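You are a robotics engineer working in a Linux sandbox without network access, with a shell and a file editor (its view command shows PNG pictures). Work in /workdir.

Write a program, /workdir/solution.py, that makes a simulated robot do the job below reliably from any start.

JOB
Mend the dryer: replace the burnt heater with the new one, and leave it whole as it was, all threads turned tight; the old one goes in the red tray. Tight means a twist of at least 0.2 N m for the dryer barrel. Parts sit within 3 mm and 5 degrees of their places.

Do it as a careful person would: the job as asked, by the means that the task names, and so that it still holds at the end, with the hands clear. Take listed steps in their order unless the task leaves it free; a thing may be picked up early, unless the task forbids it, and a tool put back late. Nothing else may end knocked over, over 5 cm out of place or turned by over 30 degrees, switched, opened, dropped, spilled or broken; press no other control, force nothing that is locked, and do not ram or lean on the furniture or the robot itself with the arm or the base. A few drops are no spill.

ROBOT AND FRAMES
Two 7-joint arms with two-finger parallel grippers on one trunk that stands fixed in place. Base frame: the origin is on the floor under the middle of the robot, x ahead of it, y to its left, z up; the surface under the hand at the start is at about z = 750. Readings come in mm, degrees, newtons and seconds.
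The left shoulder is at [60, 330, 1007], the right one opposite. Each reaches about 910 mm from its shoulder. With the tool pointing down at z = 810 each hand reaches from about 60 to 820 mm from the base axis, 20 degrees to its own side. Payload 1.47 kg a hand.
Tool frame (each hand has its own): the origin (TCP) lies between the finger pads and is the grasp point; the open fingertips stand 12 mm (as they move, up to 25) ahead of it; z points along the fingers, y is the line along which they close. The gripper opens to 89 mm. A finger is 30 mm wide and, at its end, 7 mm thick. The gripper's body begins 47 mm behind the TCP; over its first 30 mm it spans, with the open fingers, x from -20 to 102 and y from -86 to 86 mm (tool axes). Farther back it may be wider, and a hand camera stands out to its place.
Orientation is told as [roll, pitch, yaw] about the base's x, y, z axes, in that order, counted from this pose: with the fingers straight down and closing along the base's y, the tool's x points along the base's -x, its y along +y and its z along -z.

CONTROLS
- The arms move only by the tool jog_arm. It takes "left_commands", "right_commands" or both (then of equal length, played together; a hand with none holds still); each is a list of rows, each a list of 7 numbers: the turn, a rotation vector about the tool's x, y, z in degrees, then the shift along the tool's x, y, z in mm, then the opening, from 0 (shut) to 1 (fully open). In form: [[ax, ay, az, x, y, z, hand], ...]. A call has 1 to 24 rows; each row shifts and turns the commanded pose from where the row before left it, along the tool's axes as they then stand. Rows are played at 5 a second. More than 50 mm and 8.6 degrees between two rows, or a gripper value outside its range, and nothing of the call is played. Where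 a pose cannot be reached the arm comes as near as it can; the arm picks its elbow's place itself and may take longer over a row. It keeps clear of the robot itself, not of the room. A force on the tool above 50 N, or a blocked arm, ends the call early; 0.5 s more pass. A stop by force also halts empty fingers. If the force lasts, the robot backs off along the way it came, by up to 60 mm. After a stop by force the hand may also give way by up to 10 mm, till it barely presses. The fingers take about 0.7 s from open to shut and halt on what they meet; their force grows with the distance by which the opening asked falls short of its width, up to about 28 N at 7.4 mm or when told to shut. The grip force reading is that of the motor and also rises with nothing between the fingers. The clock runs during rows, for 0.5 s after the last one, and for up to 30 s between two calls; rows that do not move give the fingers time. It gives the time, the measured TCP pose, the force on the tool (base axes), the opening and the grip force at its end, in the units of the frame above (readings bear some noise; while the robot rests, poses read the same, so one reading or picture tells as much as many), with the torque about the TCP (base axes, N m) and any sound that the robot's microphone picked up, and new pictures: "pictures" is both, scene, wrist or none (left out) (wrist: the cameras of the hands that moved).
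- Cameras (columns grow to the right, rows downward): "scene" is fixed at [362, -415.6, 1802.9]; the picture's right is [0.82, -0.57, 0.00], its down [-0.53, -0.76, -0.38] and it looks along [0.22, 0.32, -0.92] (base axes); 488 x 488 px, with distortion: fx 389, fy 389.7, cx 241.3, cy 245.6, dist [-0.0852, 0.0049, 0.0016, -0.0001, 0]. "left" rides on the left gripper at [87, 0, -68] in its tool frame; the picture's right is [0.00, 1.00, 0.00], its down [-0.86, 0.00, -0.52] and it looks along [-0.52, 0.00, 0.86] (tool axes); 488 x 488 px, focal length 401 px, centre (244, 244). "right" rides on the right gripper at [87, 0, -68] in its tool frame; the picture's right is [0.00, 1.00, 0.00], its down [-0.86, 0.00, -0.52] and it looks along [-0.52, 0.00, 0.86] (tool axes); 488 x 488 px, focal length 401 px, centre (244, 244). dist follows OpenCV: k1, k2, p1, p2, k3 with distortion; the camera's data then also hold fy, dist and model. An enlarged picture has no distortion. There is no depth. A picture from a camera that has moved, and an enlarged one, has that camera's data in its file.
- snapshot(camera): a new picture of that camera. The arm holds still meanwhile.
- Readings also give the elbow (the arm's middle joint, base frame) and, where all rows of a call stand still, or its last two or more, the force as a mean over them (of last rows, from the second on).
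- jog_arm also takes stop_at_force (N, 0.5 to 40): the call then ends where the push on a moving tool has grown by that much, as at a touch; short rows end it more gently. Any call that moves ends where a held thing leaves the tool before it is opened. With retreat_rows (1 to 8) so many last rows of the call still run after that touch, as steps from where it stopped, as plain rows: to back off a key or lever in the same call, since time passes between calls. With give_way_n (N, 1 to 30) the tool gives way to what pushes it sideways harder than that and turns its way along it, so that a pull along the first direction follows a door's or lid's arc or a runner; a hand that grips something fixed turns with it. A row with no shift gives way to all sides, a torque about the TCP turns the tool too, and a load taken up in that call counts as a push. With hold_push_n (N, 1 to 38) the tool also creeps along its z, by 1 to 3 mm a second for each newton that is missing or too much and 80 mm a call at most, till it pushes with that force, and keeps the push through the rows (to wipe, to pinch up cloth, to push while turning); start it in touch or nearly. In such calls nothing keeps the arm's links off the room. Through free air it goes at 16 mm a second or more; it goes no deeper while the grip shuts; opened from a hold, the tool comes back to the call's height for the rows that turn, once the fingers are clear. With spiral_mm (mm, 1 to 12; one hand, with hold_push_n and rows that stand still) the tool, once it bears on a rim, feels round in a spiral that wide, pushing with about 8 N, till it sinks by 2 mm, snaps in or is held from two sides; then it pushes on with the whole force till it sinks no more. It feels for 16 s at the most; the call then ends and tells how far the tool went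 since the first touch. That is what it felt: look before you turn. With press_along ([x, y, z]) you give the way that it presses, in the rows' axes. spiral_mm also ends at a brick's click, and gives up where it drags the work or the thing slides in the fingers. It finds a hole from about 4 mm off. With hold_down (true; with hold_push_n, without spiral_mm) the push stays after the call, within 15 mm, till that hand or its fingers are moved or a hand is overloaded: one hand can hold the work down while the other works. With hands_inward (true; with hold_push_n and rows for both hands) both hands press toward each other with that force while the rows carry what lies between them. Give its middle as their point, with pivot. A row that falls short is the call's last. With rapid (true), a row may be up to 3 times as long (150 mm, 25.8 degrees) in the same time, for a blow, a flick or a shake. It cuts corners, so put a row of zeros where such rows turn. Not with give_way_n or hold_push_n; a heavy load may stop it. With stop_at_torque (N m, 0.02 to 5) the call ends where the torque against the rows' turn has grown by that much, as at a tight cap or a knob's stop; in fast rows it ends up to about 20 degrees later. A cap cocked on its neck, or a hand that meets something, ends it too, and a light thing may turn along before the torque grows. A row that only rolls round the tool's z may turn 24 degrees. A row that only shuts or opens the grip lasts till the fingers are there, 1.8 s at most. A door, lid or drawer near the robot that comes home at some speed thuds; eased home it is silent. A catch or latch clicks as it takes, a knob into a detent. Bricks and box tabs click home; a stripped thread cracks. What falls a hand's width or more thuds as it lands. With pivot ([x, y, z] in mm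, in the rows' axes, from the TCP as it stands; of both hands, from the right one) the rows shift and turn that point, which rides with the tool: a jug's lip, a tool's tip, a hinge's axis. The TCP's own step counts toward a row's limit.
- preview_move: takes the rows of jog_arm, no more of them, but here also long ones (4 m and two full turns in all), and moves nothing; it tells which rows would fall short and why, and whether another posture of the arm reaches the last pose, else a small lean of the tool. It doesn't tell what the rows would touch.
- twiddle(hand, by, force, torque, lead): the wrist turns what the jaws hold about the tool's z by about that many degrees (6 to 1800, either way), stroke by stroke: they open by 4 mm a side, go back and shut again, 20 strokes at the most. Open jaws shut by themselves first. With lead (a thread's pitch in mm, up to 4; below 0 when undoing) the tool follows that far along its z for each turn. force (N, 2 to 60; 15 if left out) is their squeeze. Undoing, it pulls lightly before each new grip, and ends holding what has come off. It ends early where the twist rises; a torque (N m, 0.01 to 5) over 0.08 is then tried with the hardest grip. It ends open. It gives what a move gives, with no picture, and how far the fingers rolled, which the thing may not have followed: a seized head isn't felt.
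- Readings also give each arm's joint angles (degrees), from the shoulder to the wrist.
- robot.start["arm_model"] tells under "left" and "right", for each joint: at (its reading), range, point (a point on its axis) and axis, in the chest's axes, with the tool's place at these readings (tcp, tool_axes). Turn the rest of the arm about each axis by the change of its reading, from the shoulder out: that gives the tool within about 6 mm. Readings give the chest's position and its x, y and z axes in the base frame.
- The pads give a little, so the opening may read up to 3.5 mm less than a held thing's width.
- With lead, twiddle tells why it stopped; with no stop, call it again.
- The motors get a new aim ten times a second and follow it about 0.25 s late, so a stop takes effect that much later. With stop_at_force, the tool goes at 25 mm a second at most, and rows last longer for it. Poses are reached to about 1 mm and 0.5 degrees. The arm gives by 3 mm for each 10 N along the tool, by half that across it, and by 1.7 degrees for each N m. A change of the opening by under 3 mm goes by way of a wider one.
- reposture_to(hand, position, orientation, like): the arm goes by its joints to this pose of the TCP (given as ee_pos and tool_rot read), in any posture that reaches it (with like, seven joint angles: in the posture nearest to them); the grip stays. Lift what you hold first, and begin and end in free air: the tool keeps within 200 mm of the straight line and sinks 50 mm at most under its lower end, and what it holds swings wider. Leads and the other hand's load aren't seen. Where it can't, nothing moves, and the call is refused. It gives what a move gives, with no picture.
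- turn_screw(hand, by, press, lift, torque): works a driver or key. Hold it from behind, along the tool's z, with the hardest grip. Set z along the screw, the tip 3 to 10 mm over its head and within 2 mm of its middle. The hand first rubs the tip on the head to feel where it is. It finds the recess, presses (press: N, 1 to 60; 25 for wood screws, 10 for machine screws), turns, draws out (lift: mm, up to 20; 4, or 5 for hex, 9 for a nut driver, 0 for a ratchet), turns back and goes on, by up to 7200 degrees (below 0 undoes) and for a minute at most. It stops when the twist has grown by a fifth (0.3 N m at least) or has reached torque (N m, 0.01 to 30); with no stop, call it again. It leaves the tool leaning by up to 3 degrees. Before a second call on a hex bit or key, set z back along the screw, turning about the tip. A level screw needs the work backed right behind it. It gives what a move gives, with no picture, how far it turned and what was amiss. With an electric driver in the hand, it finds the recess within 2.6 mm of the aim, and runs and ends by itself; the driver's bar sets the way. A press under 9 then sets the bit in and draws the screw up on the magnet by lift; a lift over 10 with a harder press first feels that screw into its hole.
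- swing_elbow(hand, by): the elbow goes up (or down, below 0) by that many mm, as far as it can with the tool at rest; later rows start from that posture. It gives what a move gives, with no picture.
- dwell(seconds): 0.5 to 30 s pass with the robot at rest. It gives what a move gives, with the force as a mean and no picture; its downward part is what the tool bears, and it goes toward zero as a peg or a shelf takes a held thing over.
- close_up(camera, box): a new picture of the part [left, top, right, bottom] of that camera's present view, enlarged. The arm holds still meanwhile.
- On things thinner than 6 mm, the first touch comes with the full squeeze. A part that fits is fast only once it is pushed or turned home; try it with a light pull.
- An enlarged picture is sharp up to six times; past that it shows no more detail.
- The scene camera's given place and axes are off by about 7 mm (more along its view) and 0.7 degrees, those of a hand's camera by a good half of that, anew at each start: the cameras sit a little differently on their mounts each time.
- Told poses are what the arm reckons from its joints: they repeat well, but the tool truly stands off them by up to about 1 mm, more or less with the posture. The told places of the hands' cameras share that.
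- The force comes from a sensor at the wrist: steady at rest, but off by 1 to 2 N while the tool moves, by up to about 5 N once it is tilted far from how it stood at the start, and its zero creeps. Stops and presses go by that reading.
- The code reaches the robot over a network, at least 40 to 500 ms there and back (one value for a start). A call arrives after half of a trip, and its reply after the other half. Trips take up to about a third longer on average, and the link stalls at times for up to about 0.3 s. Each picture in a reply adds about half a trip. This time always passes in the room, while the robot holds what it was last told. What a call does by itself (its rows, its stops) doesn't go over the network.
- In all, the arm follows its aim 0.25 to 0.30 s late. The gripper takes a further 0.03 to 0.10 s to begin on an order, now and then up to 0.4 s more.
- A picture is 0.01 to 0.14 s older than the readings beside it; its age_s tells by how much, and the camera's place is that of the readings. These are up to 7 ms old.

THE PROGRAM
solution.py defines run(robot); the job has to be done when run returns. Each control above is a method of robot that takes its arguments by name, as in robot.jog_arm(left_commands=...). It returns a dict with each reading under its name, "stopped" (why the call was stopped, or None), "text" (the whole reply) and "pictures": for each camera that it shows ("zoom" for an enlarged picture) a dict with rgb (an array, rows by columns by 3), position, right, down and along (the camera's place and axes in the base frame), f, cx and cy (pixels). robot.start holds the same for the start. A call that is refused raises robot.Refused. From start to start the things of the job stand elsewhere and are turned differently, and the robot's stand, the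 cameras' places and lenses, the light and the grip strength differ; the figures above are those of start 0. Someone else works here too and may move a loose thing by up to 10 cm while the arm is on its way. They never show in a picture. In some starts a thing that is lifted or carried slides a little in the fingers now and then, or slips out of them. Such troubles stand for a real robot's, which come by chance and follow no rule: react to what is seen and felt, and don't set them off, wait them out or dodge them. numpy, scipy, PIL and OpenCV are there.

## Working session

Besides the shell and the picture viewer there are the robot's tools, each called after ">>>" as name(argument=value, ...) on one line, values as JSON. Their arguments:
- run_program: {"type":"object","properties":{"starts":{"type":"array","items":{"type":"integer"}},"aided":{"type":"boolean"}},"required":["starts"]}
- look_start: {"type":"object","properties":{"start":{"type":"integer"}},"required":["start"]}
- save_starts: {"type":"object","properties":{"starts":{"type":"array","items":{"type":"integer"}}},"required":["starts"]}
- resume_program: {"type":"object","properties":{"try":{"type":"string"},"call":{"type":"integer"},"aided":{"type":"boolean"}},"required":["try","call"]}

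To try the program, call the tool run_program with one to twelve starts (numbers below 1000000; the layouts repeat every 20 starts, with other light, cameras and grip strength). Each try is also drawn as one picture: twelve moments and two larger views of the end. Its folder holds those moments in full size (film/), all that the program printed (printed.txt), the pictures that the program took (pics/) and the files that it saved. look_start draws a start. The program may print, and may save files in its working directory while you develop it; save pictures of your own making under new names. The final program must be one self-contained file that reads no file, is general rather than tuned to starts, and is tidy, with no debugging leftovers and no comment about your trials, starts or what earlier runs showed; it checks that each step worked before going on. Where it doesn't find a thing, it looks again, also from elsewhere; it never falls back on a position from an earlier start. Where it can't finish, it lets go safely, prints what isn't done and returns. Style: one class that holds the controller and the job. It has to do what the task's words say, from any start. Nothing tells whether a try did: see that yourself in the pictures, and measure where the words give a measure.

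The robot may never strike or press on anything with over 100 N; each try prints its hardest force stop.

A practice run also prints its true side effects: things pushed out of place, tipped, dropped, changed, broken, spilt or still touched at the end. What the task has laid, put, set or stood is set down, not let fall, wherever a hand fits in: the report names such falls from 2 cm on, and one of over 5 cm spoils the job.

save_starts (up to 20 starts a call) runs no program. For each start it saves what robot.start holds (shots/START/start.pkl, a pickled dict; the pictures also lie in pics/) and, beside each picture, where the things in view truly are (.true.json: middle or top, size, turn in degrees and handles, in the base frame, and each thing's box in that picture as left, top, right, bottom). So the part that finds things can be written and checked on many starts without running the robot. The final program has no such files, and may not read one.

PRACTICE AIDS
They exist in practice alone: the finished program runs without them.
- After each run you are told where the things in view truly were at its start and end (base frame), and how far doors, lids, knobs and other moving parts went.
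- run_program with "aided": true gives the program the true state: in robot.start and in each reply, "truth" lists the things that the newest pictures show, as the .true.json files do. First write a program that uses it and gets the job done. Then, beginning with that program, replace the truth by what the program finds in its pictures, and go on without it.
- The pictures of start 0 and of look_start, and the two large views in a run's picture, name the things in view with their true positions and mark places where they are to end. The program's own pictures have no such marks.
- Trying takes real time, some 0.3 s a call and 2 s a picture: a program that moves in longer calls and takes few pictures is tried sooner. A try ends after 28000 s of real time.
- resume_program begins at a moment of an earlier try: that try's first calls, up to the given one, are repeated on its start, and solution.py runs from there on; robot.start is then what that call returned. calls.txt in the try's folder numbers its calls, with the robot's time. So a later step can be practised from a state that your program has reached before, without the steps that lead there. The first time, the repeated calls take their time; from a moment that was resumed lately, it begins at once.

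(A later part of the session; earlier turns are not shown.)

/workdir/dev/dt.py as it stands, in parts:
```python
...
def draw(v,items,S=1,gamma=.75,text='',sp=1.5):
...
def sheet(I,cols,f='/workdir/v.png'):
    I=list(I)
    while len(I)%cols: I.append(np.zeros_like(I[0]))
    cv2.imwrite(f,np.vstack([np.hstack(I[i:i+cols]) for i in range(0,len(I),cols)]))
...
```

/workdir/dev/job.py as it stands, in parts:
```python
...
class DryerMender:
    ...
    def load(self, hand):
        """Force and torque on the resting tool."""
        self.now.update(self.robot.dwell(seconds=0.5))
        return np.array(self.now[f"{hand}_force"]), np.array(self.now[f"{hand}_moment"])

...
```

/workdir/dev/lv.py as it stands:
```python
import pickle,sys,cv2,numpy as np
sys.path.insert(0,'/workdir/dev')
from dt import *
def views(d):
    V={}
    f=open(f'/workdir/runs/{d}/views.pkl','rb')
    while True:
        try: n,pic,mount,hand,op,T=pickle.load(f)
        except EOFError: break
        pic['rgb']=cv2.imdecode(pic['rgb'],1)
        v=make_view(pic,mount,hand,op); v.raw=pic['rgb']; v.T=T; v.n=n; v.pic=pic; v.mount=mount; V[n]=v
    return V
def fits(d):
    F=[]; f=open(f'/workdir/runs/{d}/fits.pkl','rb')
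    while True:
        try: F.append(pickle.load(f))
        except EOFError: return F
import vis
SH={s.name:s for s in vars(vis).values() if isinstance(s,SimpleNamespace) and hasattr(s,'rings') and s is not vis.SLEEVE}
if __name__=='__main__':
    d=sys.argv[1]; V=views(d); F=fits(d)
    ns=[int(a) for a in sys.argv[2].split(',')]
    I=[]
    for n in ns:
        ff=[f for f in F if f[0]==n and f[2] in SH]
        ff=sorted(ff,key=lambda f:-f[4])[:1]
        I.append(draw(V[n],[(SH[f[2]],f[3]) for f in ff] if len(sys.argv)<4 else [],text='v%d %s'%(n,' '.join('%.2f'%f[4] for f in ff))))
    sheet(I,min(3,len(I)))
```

```bash
cd /workdir/runs; sed -n '/^> refit_shield/,$p' 015_start37/log.txt | grep -v 'load right\|> check_grasp\|< check_grasp' | cut -c1-150 | head -75
```

```text
> refit_shield call 188
 > on_dryer right new heater call 188
  > inspect right new heater <579.7 -34.7 814.0 0.0 0.0 0.0> call 188
   .189 t385 r n14 580.1 -34.6 924.1 | -0.1 0.1 -20.0 F 0.1 0.1 0.0 M -0.01 0.02 0.0 w 55.9 J7 -123  
   .190 t386 r n3 579.6 -35.0 907.3 | 0.0 -0.2 -20.0 F -0.2 0.1 0.1 M -0.01 -0.01 0.0 w 55.9 J7 -122  
   ~ find_standing v42 new heater <580.7 -34.5 814.3 0.0 0.0 -30.2> sup 0.77 err [-0.3  0.5  0.3] ttilt 0 tyaw 30.0
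  < inspect <580.7 -34.5 814.3 0.0 0.0 -30.2> 
 < on_dryer <580.7 -34.5 814.3 0.0 0.0 -30.2> 
 > pick_from_desk right heat shield call 191
  > inspect right heat shield <495.0 -419.5 750.2 0.0 0.0 -0.3> False call 191
   .192 t389 r n3 579.6 -34.8 924.9 | 0.0 -0.2 -20.0 F 0.0 -0.1 -0.1 M 0.02 0.01 -0.01 w 55.9 J7 -123  
   .193 t392 r n12 494.5 -419.1 925.1 | -0.1 0.2 -20.0 F 0.0 -0.1 0.0 M 0.02 0.0 0.0 w 55.9 J7 -172  
   .194 t394 r n5 495.1 -419.1 860.2 | 0.1 0.0 -20.0 F 0.1 0.0 0.0 M 0.0 0.02 0.0 w 55.9 J7 -171  
   ~ find_standing v43 heat shield <495.3 -419.7 750.5 0.0 0.0 1.5> sup 0.84 err [0.3 0.3 1. ] ttilt 0 tyaw -89.0
  < inspect <495.3 -419.7 750.5 0.0 0.0 1.5> 
  > close_on right heat shield <495.3 -419.7 750.5 0.0 0.0 1.5> <495.3 -419.7 788.5 0.0 0.0 -18.5> call 195
   .196 t396 r n3 495.4 -420.2 845.3 | 0.1 -0.1 -18.7 F 0.1 -0.1 0.3 M 0.02 0.04 0.0 w 55.9 J7 -172  
   .197 t398 r n2 495.4 -420.2 845.4 | 0.1 -0.1 -18.7 F -0.2 0.1 0.1 M -0.01 -0.02 0.0 w 71.3 J7 -172  
   .198 t401 r n13 495.6 -419.9 794.7 | 0.1 -0.1 -18.2 F -0.1 -0.1 0.1 M 0.02 -0.01 0.0 w 71.3 J7 -172  
   .199 t403 r n3 494.9 -420.0 788.4 | -0.1 0.3 -18.7 F -0.1 0.3 0.0 M -0.05 -0.01 0.01 w 71.3 J7 -171  
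   ~ find_held v44 heat shield <495.2 -419.6 750.5 0.1 0.3 -0.4> sup 0.87 err [0.3 0.3 1. ] ttilt 0 tyaw -89.0
   > grip right heat shield call 200
    .201 t406 r n2 494.9 -420.1 788.4 | -0.1 0.3 -18.7 F -0.3 0.2 0.0 M -0.03 -0.04 0.01 w 46.4 J7 -171  
  .202 t408 r n7 494.8 -419.9 828.8 | -0.1 0.3 -18.7 F 0.0 0.0 -0.5 M 0.0 0.01 0.0 w 46.4 J7 -172  
   ~ find_held v45 heat shield <495.3 -420.0 790.2 0.1 0.6 0.1> sup 0.83 err [ 0.6  1.  -0.3] ttilt 0 tyaw -89.0
 > fit_on right <580.7 -34.5 817.3 0.0 0.0 0.3> call 203
  > carry_over right <580.7 -34.5 817.3 0.0 0.0 0.3> False call 203
   .204 t412 r n8 494.9 -420.0 932.2 | -0.1 0.3 -18.7 F -0.1 -0.1 -0.4 M 0.02 -0.01 0.01 w 46.4 J7 -173  
   .205 t416 r n16 579.5 -34.1 931.9 | 0.0 -0.6 -18.3 F -0.2 -0.9 0.8 M -0.02 0.01 0.0 w 46.4 J7 -124  
    ~ find_held v46 heat shield <580.3 -34.0 882.4 0.4 -0.2 -0.2> sup 0.73 err [ 0.2  0.8 25.9] ttilt 2 tyaw -93.0
  < carry_over <580.7 -34.5 817.3 0.0 0.0 0.3> 
  .207 t419 r n3 580.5 -34.5 934.1 | 0.0 -0.6 -17.8 F 0.0 -0.9 0.7 M -0.02 0.0 -0.01 w 46.4 J7 -124  
  .208 t421 r n3 579.3 -35.2 923.5 | -0.8 -0.3 -17.8 F -0.3 -1.3 0.4 M -0.07 -0.02 -0.01 w 46.4 J7 -124  
  .209 t422 r n3 580.5 -34.0 923.7 | -0.2 -0.6 -17.3 F -0.2 -1.0 0.3 M -0.01 0.0 0.0 w 46.4 J7 -124  
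  .210 t424 r n3 580.6 -34.5 923.7 | -0.3 -0.7 -17.8 F -0.1 -0.7 0.3 M -0.04 -0.03 -0.01 w 46.4 J7 -124  
   ~ find_held v47 heat shield <581.6 -34.6 874.2 -0.1 -0.4 0.4> sup 0.76 err [ 0.4  0.4 25.7] ttilt 2 tyaw -93.0
  .212 t427 r n3 580.8 -35.1 917.4 | -0.6 -0.3 -17.9 F -0.2 -1.2 1.0 M -0.07 0.01 -0.01 w 46.4 J7 -124  
  .213 t428 r n3 579.8 -34.3 917.1 | -0.1 -0.2 -17.9 F 0.0 -1.1 2.4 M 0.01 -0.01 -0.01 w 46.4 J7 -124  
  .214 t430 r n3 580.9 -34.6 917.1 | -0.2 -0.1 -17.8 F -0.5 -1.4 2.9 M 0.02 0.01 0.0 w 46.4 J7 -124  
  < load ([-0.5 -1.2  2.7] [0.01 0.   0.  ]) 
  .216 t433 r n24 580.9 -34.0 917.0 | -0.1 -0.1 -17.8 F -0.2 -0.2 1.8 M 0.01 -0.03 0.0 w 46.4 J7 -124 STOP stopped in row 3 (right hand): the force on
  < load ([-0.1 -0.2  1. ] [ 0.    0.   -0.01]) 
   ~ find_held v48 heat shield <581.4 -33.9 867.6 0.2 0.1 0.4> sup 0.75 err [ 0.4 -0.1 26.1] ttilt 2 tyaw -93.0
  > feel_ledge right ([-0.5 -1.2  2.7] [0.01 0.   0.  ]) call 218
   .219 t437 r n3 581.3 -33.7 916.8 | 0.1 -0.2 -17.8 F -0.3 -0.2 2.7 M 0.08 -0.04 0.0 w 46.4 J7 -124  
   < load ([-0.2 -0.1  2.9] [ 0.07 -0.01  0.  ]) 
   .221 t440 r n3 581.1 -34.8 918.7 | -0.2 -0.1 -17.9 F -0.3 -0.3 -0.3 M -0.05 -0.02 0.0 w 46.4 J7 -124  
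  < feel_ledge [0. 0. 0.] 
  .222 t442 r n3 581.1 -33.9 919.7 | -0.7 -0.3 -17.4 F -0.1 -0.5 0.2 M 0.0 0.01 -0.01 w 46.4 J7 -124  
  .223 t444 r n24 581.1 -33.5 917.2 | -0.5 -0.4 -17.4 F -0.2 -0.5 1.0 M 0.01 -0.02 0.0 w 46.4 J7 -124 STOP stopped in row 4 (right hand): the force on
  < load ([-0.1 -0.4  0.5] [-0.01  0.01 -0.01]) 
   ~ find_held v49 heat shield <581.5 -33.7 867.9 -0.1 0.2 0.7> sup 0.74 err [ 0.6  0.3 25.4] ttilt 2 tyaw -93.0
  > feel_ledge right ([-0.5 -1.2  2.7] [0.01 0.   0.  ]) call 225
   .226 t448 r n3 581.4 -33.2 917.0 | -0.3 -0.5 -17.3 F 0.0 -0.3 2.6 M 0.07 -0.02 0.0 w 46.4 J7 -124  
   < load ([ 0.  -0.3  2.6] [ 0.08 -0.01  0.  ]) 
   .228 t451 r n3 580.3 -33.7 919.3 | -0.5 -0.4 -17.4 F -0.3 -0.4 -0.4 M -0.04 -0.02 -0.01 w 46.4 J7 -124  
  < feel_ledge [0. 0. 0.] 
  .229 t452 r n3 581.3 -33.8 919.2 | 0.1 -0.7 -17.9 F -0.4 -0.3 0.1 M -0.03 0.0 0.0 w 46.4 J7 -124  
  .230 t454 r n3 581.5 -33.9 920.1 | -0.6 -0.4 -17.9 F -0.3 -0.4 0.2 M -0.01 0.02 0.0 w 46.4 J7 -124  
  .231 t455 r n24 581.5 -34.3 916.2 | -0.7 -0.4 -17.9 F -0.2 -0.3 0.0 M -0.03 0.02 0.0 w 46.4 J7 -124 STOP stopped in row 4 (right hand): the force on
  < load ([-0.1 -0.3 -0.1] [-0.04  0.04  0.  ]) 
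   ~ find_held v50 heat shield <581.6 -34.0 867.2 -0.2 0.0 0.3> sup 0.76 err [-0.4  1.1 25.7] ttilt 2 tyaw -93.0
  > feel_ledge right ([-0.5 -1.2  2.7] [0.01 0.   0.  ]) call 233
   .234 t460 r n3 581.3 -34.2 915.1 | -0.7 -0.4 -17.9 F -0.8 -0.7 1.6 M -0.05 0.0 -0.01 w 46.4 J7 -124  
   < load ([-0.6 -0.8  1.4] [-0.05  0.03 -0.01]) 
   .236 t462 r n3 581.2 -34.3 919.0 | -0.6 -0.4 -17.9 F -0.3 -0.6 0.0 M 0.0 0.02 -0.01 w 46.4 J7 -124  
  < feel_ledge [0. 0. 0.] 
  .237 t465 r n24 582.4 -33.6 909.2 | -0.6 -0.4 -17.9 F 0.0 -0.6 1.0 M -0.03 -0.04 -0.01 w 46.4 J7 -123 STOP stopped in row 7 (right hand): the force 
  < load ([-0.1 -0.7  0.8] [0.05 0.01 0.  ]) 
   ~ find_held v51 heat shield <581.4 -33.7 860.1 -0.1 0.1 0.3> sup 0.76 err [-0.6  1.3 25.6] ttilt 2 tyaw -93.0
  > feel_ledge right ([-0.5 -1.2  2.7] [0.01 0.   0.  ]) call 239
   .240 t469 r n3 581.6 -33.4 909.4 | -0.5 -0.5 -17.9 F -0.6 -0.3 3.0 M 0.01 -0.05 0.0 w 46.4 J7 -123  
   < load ([-0.4 -0.3  2.7] [ 0.   -0.05  0.  ]) 
   .242 t472 r n3 581.5 -33.4 911.2 | -0.6 -0.4 -17.9 F -0.5 -0.4 -0.2 M -0.02 0.0 0.0 w 46.4 J7 -123  
  < feel_ledge [0. 0. 0.] 
```

```bash
cd /workdir/dev; cat > sl.py <<'EOF'
import sys,glob,os
from lv import *
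NM={'barrel':('dryer barrel',45),'heat shield':('heat shield',27.5),'new heater':('new heater',24),'burnt heater':('burnt heater',24)}
for d in sorted(sum([glob.glob('/workdir/runs/'+p+'_start*') for p in sys.argv[1:]],[])):
    d=os.path.basename(d); V={}
    f=open(f'/workdir/runs/{d}/views.pkl','rb')
    while True:
        try: n,pic,mount,hand,op,T=pickle.load(f); V[n]=(hand,op,T)
        except EOFError: break
    out=[];last=None
    for n,fn,name,P,s in fits(d):
        if fn!='find_held' or name not in NM: continue
        hand,op,T=V[n]; g=np.linalg.inv(hand)@P
        if name!=last: out.append('|'+name[:6]); last=name; prev=None
        z=-g[2,3]
        if prev is None or abs(z-prev)>2: out.append('%.0f'%z+('(v%d)'%n if prev is not None else ''))
        prev=z
    print(d,' '.join(out))
EOF
python sl.py 013 015; python lv.py 015_start37 45,46,47 raw
```

```text
013_start0 |barrel 76 |heat s 37 42(v22) |burnt  36 41(v29) |new he 37 |heat s 37 |barrel 76
013_start1 |barrel 76 |heat s 37 59(v21)
013_start5 
015_start22 |barrel 76 95(v14) |heat s 38 |burnt  37 |new he 38 43(v38) |heat s 38 |barrel 77
015_start23 |barrel 77 |heat s 37 |burnt  37 |new he 37 |heat s 37 |barrel 76
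015_start24 |barrel 76 |heat s 37 |burnt  37 |new he 38 |heat s 37 |barrel 75
015_start25 |barrel 77 |heat s 37 |burnt  37 |new he 37 |heat s 38 |barrel 76
015_start26 |barrel 76 |heat s 38 |burnt  37 |new he 37 |heat s 37 |barrel 77
015_start27 |barrel 75 |heat s 38 |burnt  37 41(v28) |new he 38
015_start28 |barrel 77 |heat s 37 |burnt  38 |new he 38 |heat s 37 |barrel 76
015_start29 |barrel 76 |heat s 38 |burnt  37 |new he 36 |heat s 37 41(v48) |barrel 77
015_start30 |barrel 76 |heat s 37 |burnt  37 |new he 37 |heat s 37 |barrel 77
015_start36 |barrel 76 |heat s 38 |burnt  37 38(v29) |new he 37 |heat s 38 |barrel 77
015_start37 |barrel 76 |heat s 37 |burnt  37 44(v28) 41(v29) |new he 37 40(v38) |heat s 38 50(v46)
015_start39 |barrel 76 78(v14) |heat s 37 |burnt  37 |new he 29
```

View /workdir/v.png

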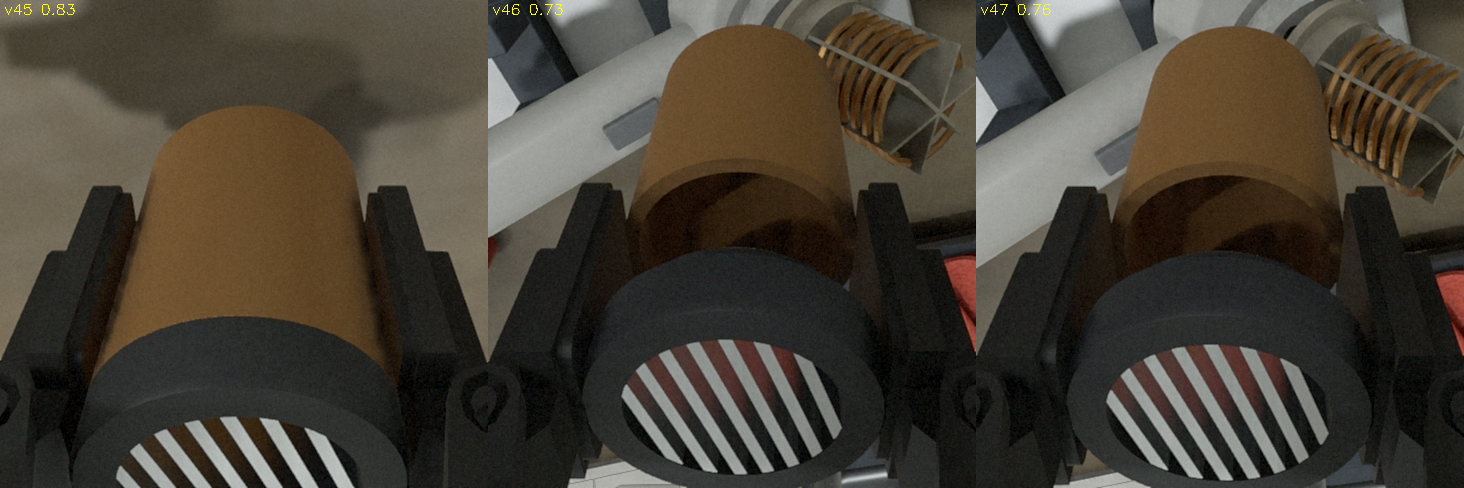

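```bash
cd /workdir/dev; cat > t10.py <<'EOF'
from lv import *
import re,glob,os
I=[]
for d in sorted(glob.glob('/workdir/runs/015_*')):
    d=os.path.basename(d); V=views(d); F=fits(d)
    ns=[f[0] for f in F if f[1]=='find_held' and f[2]=='heat shield']
    a,b=ns[0],ns[1]
    print(d,b-a-1,end='; ')
    im=draw(V[b-1],[],S=1,text=d[4:]+' n%d'%(b-a-1))[:244,70:420]
    cv2.putText(im,d[4:]+' n%d'%(b-a-1),(4,14),0,.5,(0,255,255),1)
    I.append(im)
sheet(I,4)
EOF
python t10.py; cp ../v.png ../v1.png; python lv.py 015_start39 10,35,36; grep -A3 "search left" ../runs/015_start39/log.txt | cut -c1-150 | grep -v '^ *\.'; grep "find_standing.*new heater" ../runs/015_start39/log.txt
```

```text
015_start22 1; 015_start23 1; 015_start24 1; 015_start25 1; 015_start26 1; 015_start27 1; 015_start28 1; 015_start29 1; 015_start30 1; 015_start36 1; 015_start37 1; 015_start39 1;  > search left new heater [569.6 344.8] 750.00 call 21
  ~ find_standing v10 new heater <621.0 322.2 760.5 -12.5 8.0 -14.9> sup 0.85 err [-7.7 -1.6  4.7] ttilt 14 tyaw -136.0
  ~ find_standing v10 new heater <621.0 322.2 760.5 -12.5 8.0 -14.9> sup 0.85 err [-7.7 -1.6  4.7] ttilt 14 tyaw -136.0
   ~ find_standing v35 new heater <651.6 335.8 758.3 2.1 -21.3 -9.4> sup 0.59 err [10.9  6.   1.7] ttilt 14 tyaw -136.0
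```

View /workdir/v1.png

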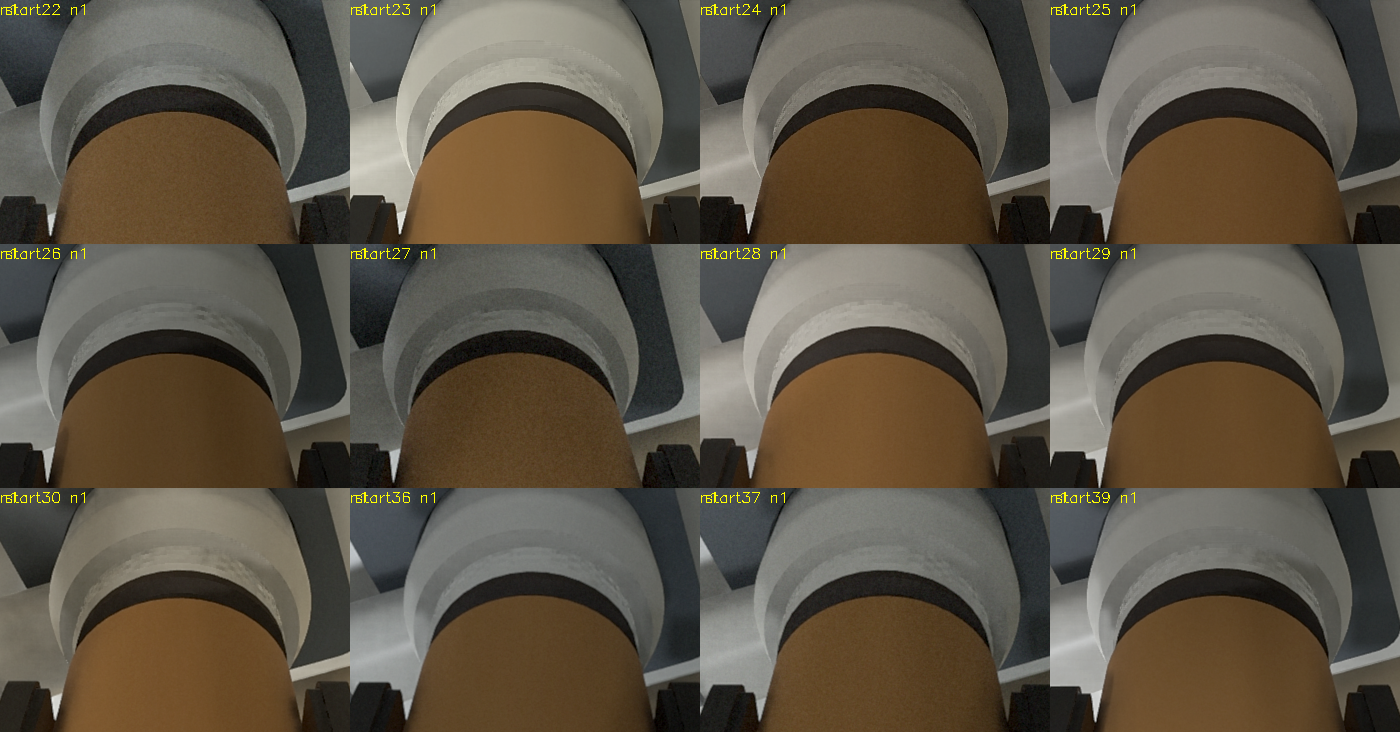

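View /workdir/v.png

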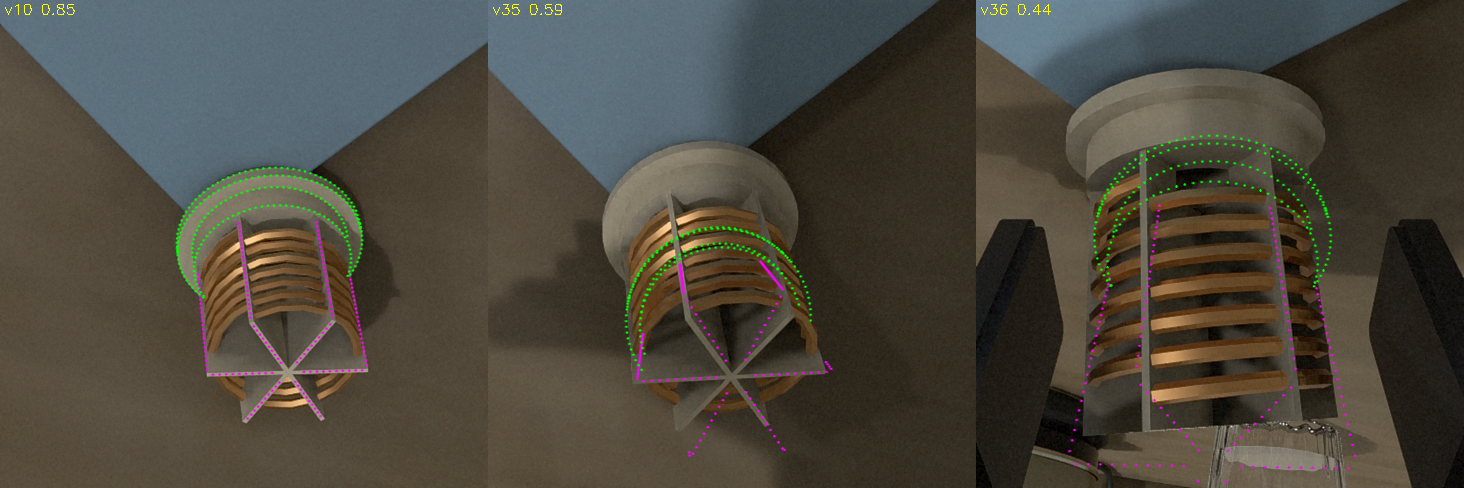

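```bash
cd /workdir/runs; python - <<'EOF'
import glob,re
for d in sorted(glob.glob('015_*')):
    L=open(d+'/log.txt').read().split('\n'); out=[]; on=False
    for l in L:
        s=l.strip()
        if s.startswith('> fit_on'): on=True; out.append('|'); seen=False; tgt=[float(x) for x in re.findall(r'<([^>]*)>',s)[0].split()]
        if on and 'STOP' in s: seen=True
        if on and seen and s.startswith('< check_grasp'):
            p=[float(x) for x in re.findall(r'<([^<>]*)>',s)[0].split()]; out.append('%.0f(%.1f,%.1f)'%(p[2],p[0]-tgt[0],p[1]-tgt[1]))
        if on and s.startswith('< feel_ledge') and '0. 0. 0.' not in s: out.append(s[13:])
        if s.startswith(('< fit_on','! fit_on')): on=False
    print(d[4:],' '.join(out)[:260])
EOF
sed -n '/> tighten/,/on_dryer/p' 015_start22/log.txt | grep -v '> load\|> grip' | cut -c1-130 | awk 'NR<3 || /n9 |n8 |n1 |n10 /' | tail -22; grep -h "err" 015_start22/log.txt | tail -4
```

```text
start22 | 826(0.2,-0.6) 826(0.2,-0.7) 826(0.5,-1.2) [-0.4  0.9  0. ] 814(0.0,-0.4) | 817(1.0,-0.7) | 809(-0.7,0.8)
start23 | 815(0.2,-0.2) | 817(0.5,-0.1) | 809(-0.2,-0.5)
start24 | 814(0.6,0.5) | 817(0.0,0.0) | 809(-0.5,0.4)
start25 | 814(-0.1,-0.2) | 815(-0.8,1.4) | 813(0.5,0.3) [-1.  0.  0.] 809(-0.8,0.2)
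start26 | 814(0.1,0.0) | 817(-0.5,-0.1) | 809(-0.1,-0.1)
start27 
start28 | 815(0.5,-0.4) | 829(0.1,-0.6) 816(-1.5,0.9) | 809(-0.3,0.3)
start29 | 815(0.4,-0.2) | 813(0.0,0.1) | 809(0.4,0.1)
start30 | 815(0.2,-0.2) | 815(-1.6,1.6) | 809(-0.1,-0.8)
start36 | 814(-0.1,0.0) | 816(0.1,0.0) | 809(-0.5,0.1)
start37 | 814(-0.1,0.2) | 868(0.7,0.6) 868(0.8,0.8) 867(0.9,0.5) 860(0.7,0.8) 860(0.7,0.9) 860(0.8,1.0) 860(1.5,1.1) 860(2.2,1.1) 860(2.5,1.3) 860(3.3,1.4) 859(4.0,1.4) 860(3.1,1.0) 859(3.8,1.0) 859(3.5,1.2) 894(2.8,1.0)
start39 
 > tighten right <479.6 -35.3 809.3 0.2 0.5 -0.2> call 273
  .274 t447 r n3 480.2 -35.7 887.0 | 0.3 0.2 -20.4 F -1.6 1.2 2.5 M 0.06 0.11 -0.01 w 56.4 J7 -143  
  .275 t449 r n9 480.3 -36.0 885.7 | 0.0 -0.3 123.5 F 0.3 0.1 -0.7 M -0.01 0.1 0.03 w 56.4 J7 52  
  .277 t453 r n10 480.7 -35.9 886.0 | 0.4 0.0 -19.6 F 0.7 -0.5 0.2 M 0.07 0.1 0.01 w 75.1 J7 -144  
  .281 t459 r n9 480.2 -35.1 884.6 | -0.2 -0.1 123.7 F 1.1 0.5 -0.1 M 0.16 -0.09 0.0 w 56.8 J7 52  
  .283 t464 r n10 479.1 -35.1 883.8 | -0.3 0.2 -19.7 F 0.0 0.1 0.4 M -0.02 0.01 0.01 w 74.8 J7 -144  
  .289 t472 r n9 480.3 -35.2 884.0 | -0.1 0.0 123.7 F 1.4 -0.8 1.9 M 0.06 -0.13 0.02 w 56.8 J7 52  
  .291 t476 r n10 480.0 -34.8 883.5 | -0.3 0.2 -19.7 F 0.3 -0.1 0.0 M 0.01 0.04 0.0 w 74.8 J7 -144  
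  .296 t484 r n9 479.3 -34.5 881.5 | 0.1 0.1 124.2 F 0.0 0.5 -0.2 M 0.07 0.18 0.01 w 56.0 J7 52  
  .298 t488 r n9 479.9 -34.2 882.6 | -0.1 0.0 -19.9 F 0.4 0.1 0.0 M -0.02 0.06 0.01 w 74.8 J7 -144  
  .303 t495 r n8 479.8 -34.7 881.5 | 0.0 0.2 154.4 F -0.4 0.5 2.2 M -0.08 0.04 0.05 w 56.8 J7 23  
  .305 t497 r n1 480.0 -34.8 881.5 | 0.0 0.0 146.3 F -1.2 1.1 2.7 M -0.01 0.11 0.1 w 56.8 J7 31  
  .307 t499 r n1 480.0 -34.7 881.4 | -0.1 0.2 138.3 F 0.2 0.9 2.4 M -0.04 0.11 0.2 w 56.8 J7 38  
  .309 t501 r n1 480.1 -34.6 881.4 | -0.1 0.1 130.9 F 1.1 0.2 0.6 M -0.03 0.05 0.33 w 56.8 J7 45  
  .311 t503 r n1 479.9 -34.6 881.4 | -0.2 0.2 126.6 F 0.8 0.5 0.1 M -0.17 0.26 0.36 w 56.8 J7 49  
  .313 t505 r n1 480.2 -34.7 881.3 | -0.1 0.0 123.6 F 0.2 0.9 0.0 M -0.2 0.26 0.36 w 56.8 J7 52  
  .315 t507 r n1 480.6 -35.2 881.5 | -0.2 0.1 120.7 F 0.5 -0.9 -0.2 M -0.02 0.05 0.56 w 56.8 J7 55  
    ~ find_held v57 barrel <480.5 -36.2 914.1 0.1 -0.2 0.2> sup 0.91 err [-0.6  0.8  0.1] ttilt 0 tyaw -93.0
   ~ find_held v58 barrel <481.1 -36.0 893.4 0.1 -0.2 0.3> sup 0.93 err [-0.1  0.9 -0.6] ttilt 0 tyaw -93.0
   ~ find_held v59 barrel <479.6 -35.3 809.3 0.2 0.5 -0.2> sup 0.74 err [ 0.   0.5 -0.7] ttilt 0 tyaw -94.0
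   ~ find_standing v60 barrel <480.7 -34.5 804.1 0.0 0.0 0.0> sup 0.75 err [-0.3  0.5  0.1] ttilt 0 tyaw -95.0
```

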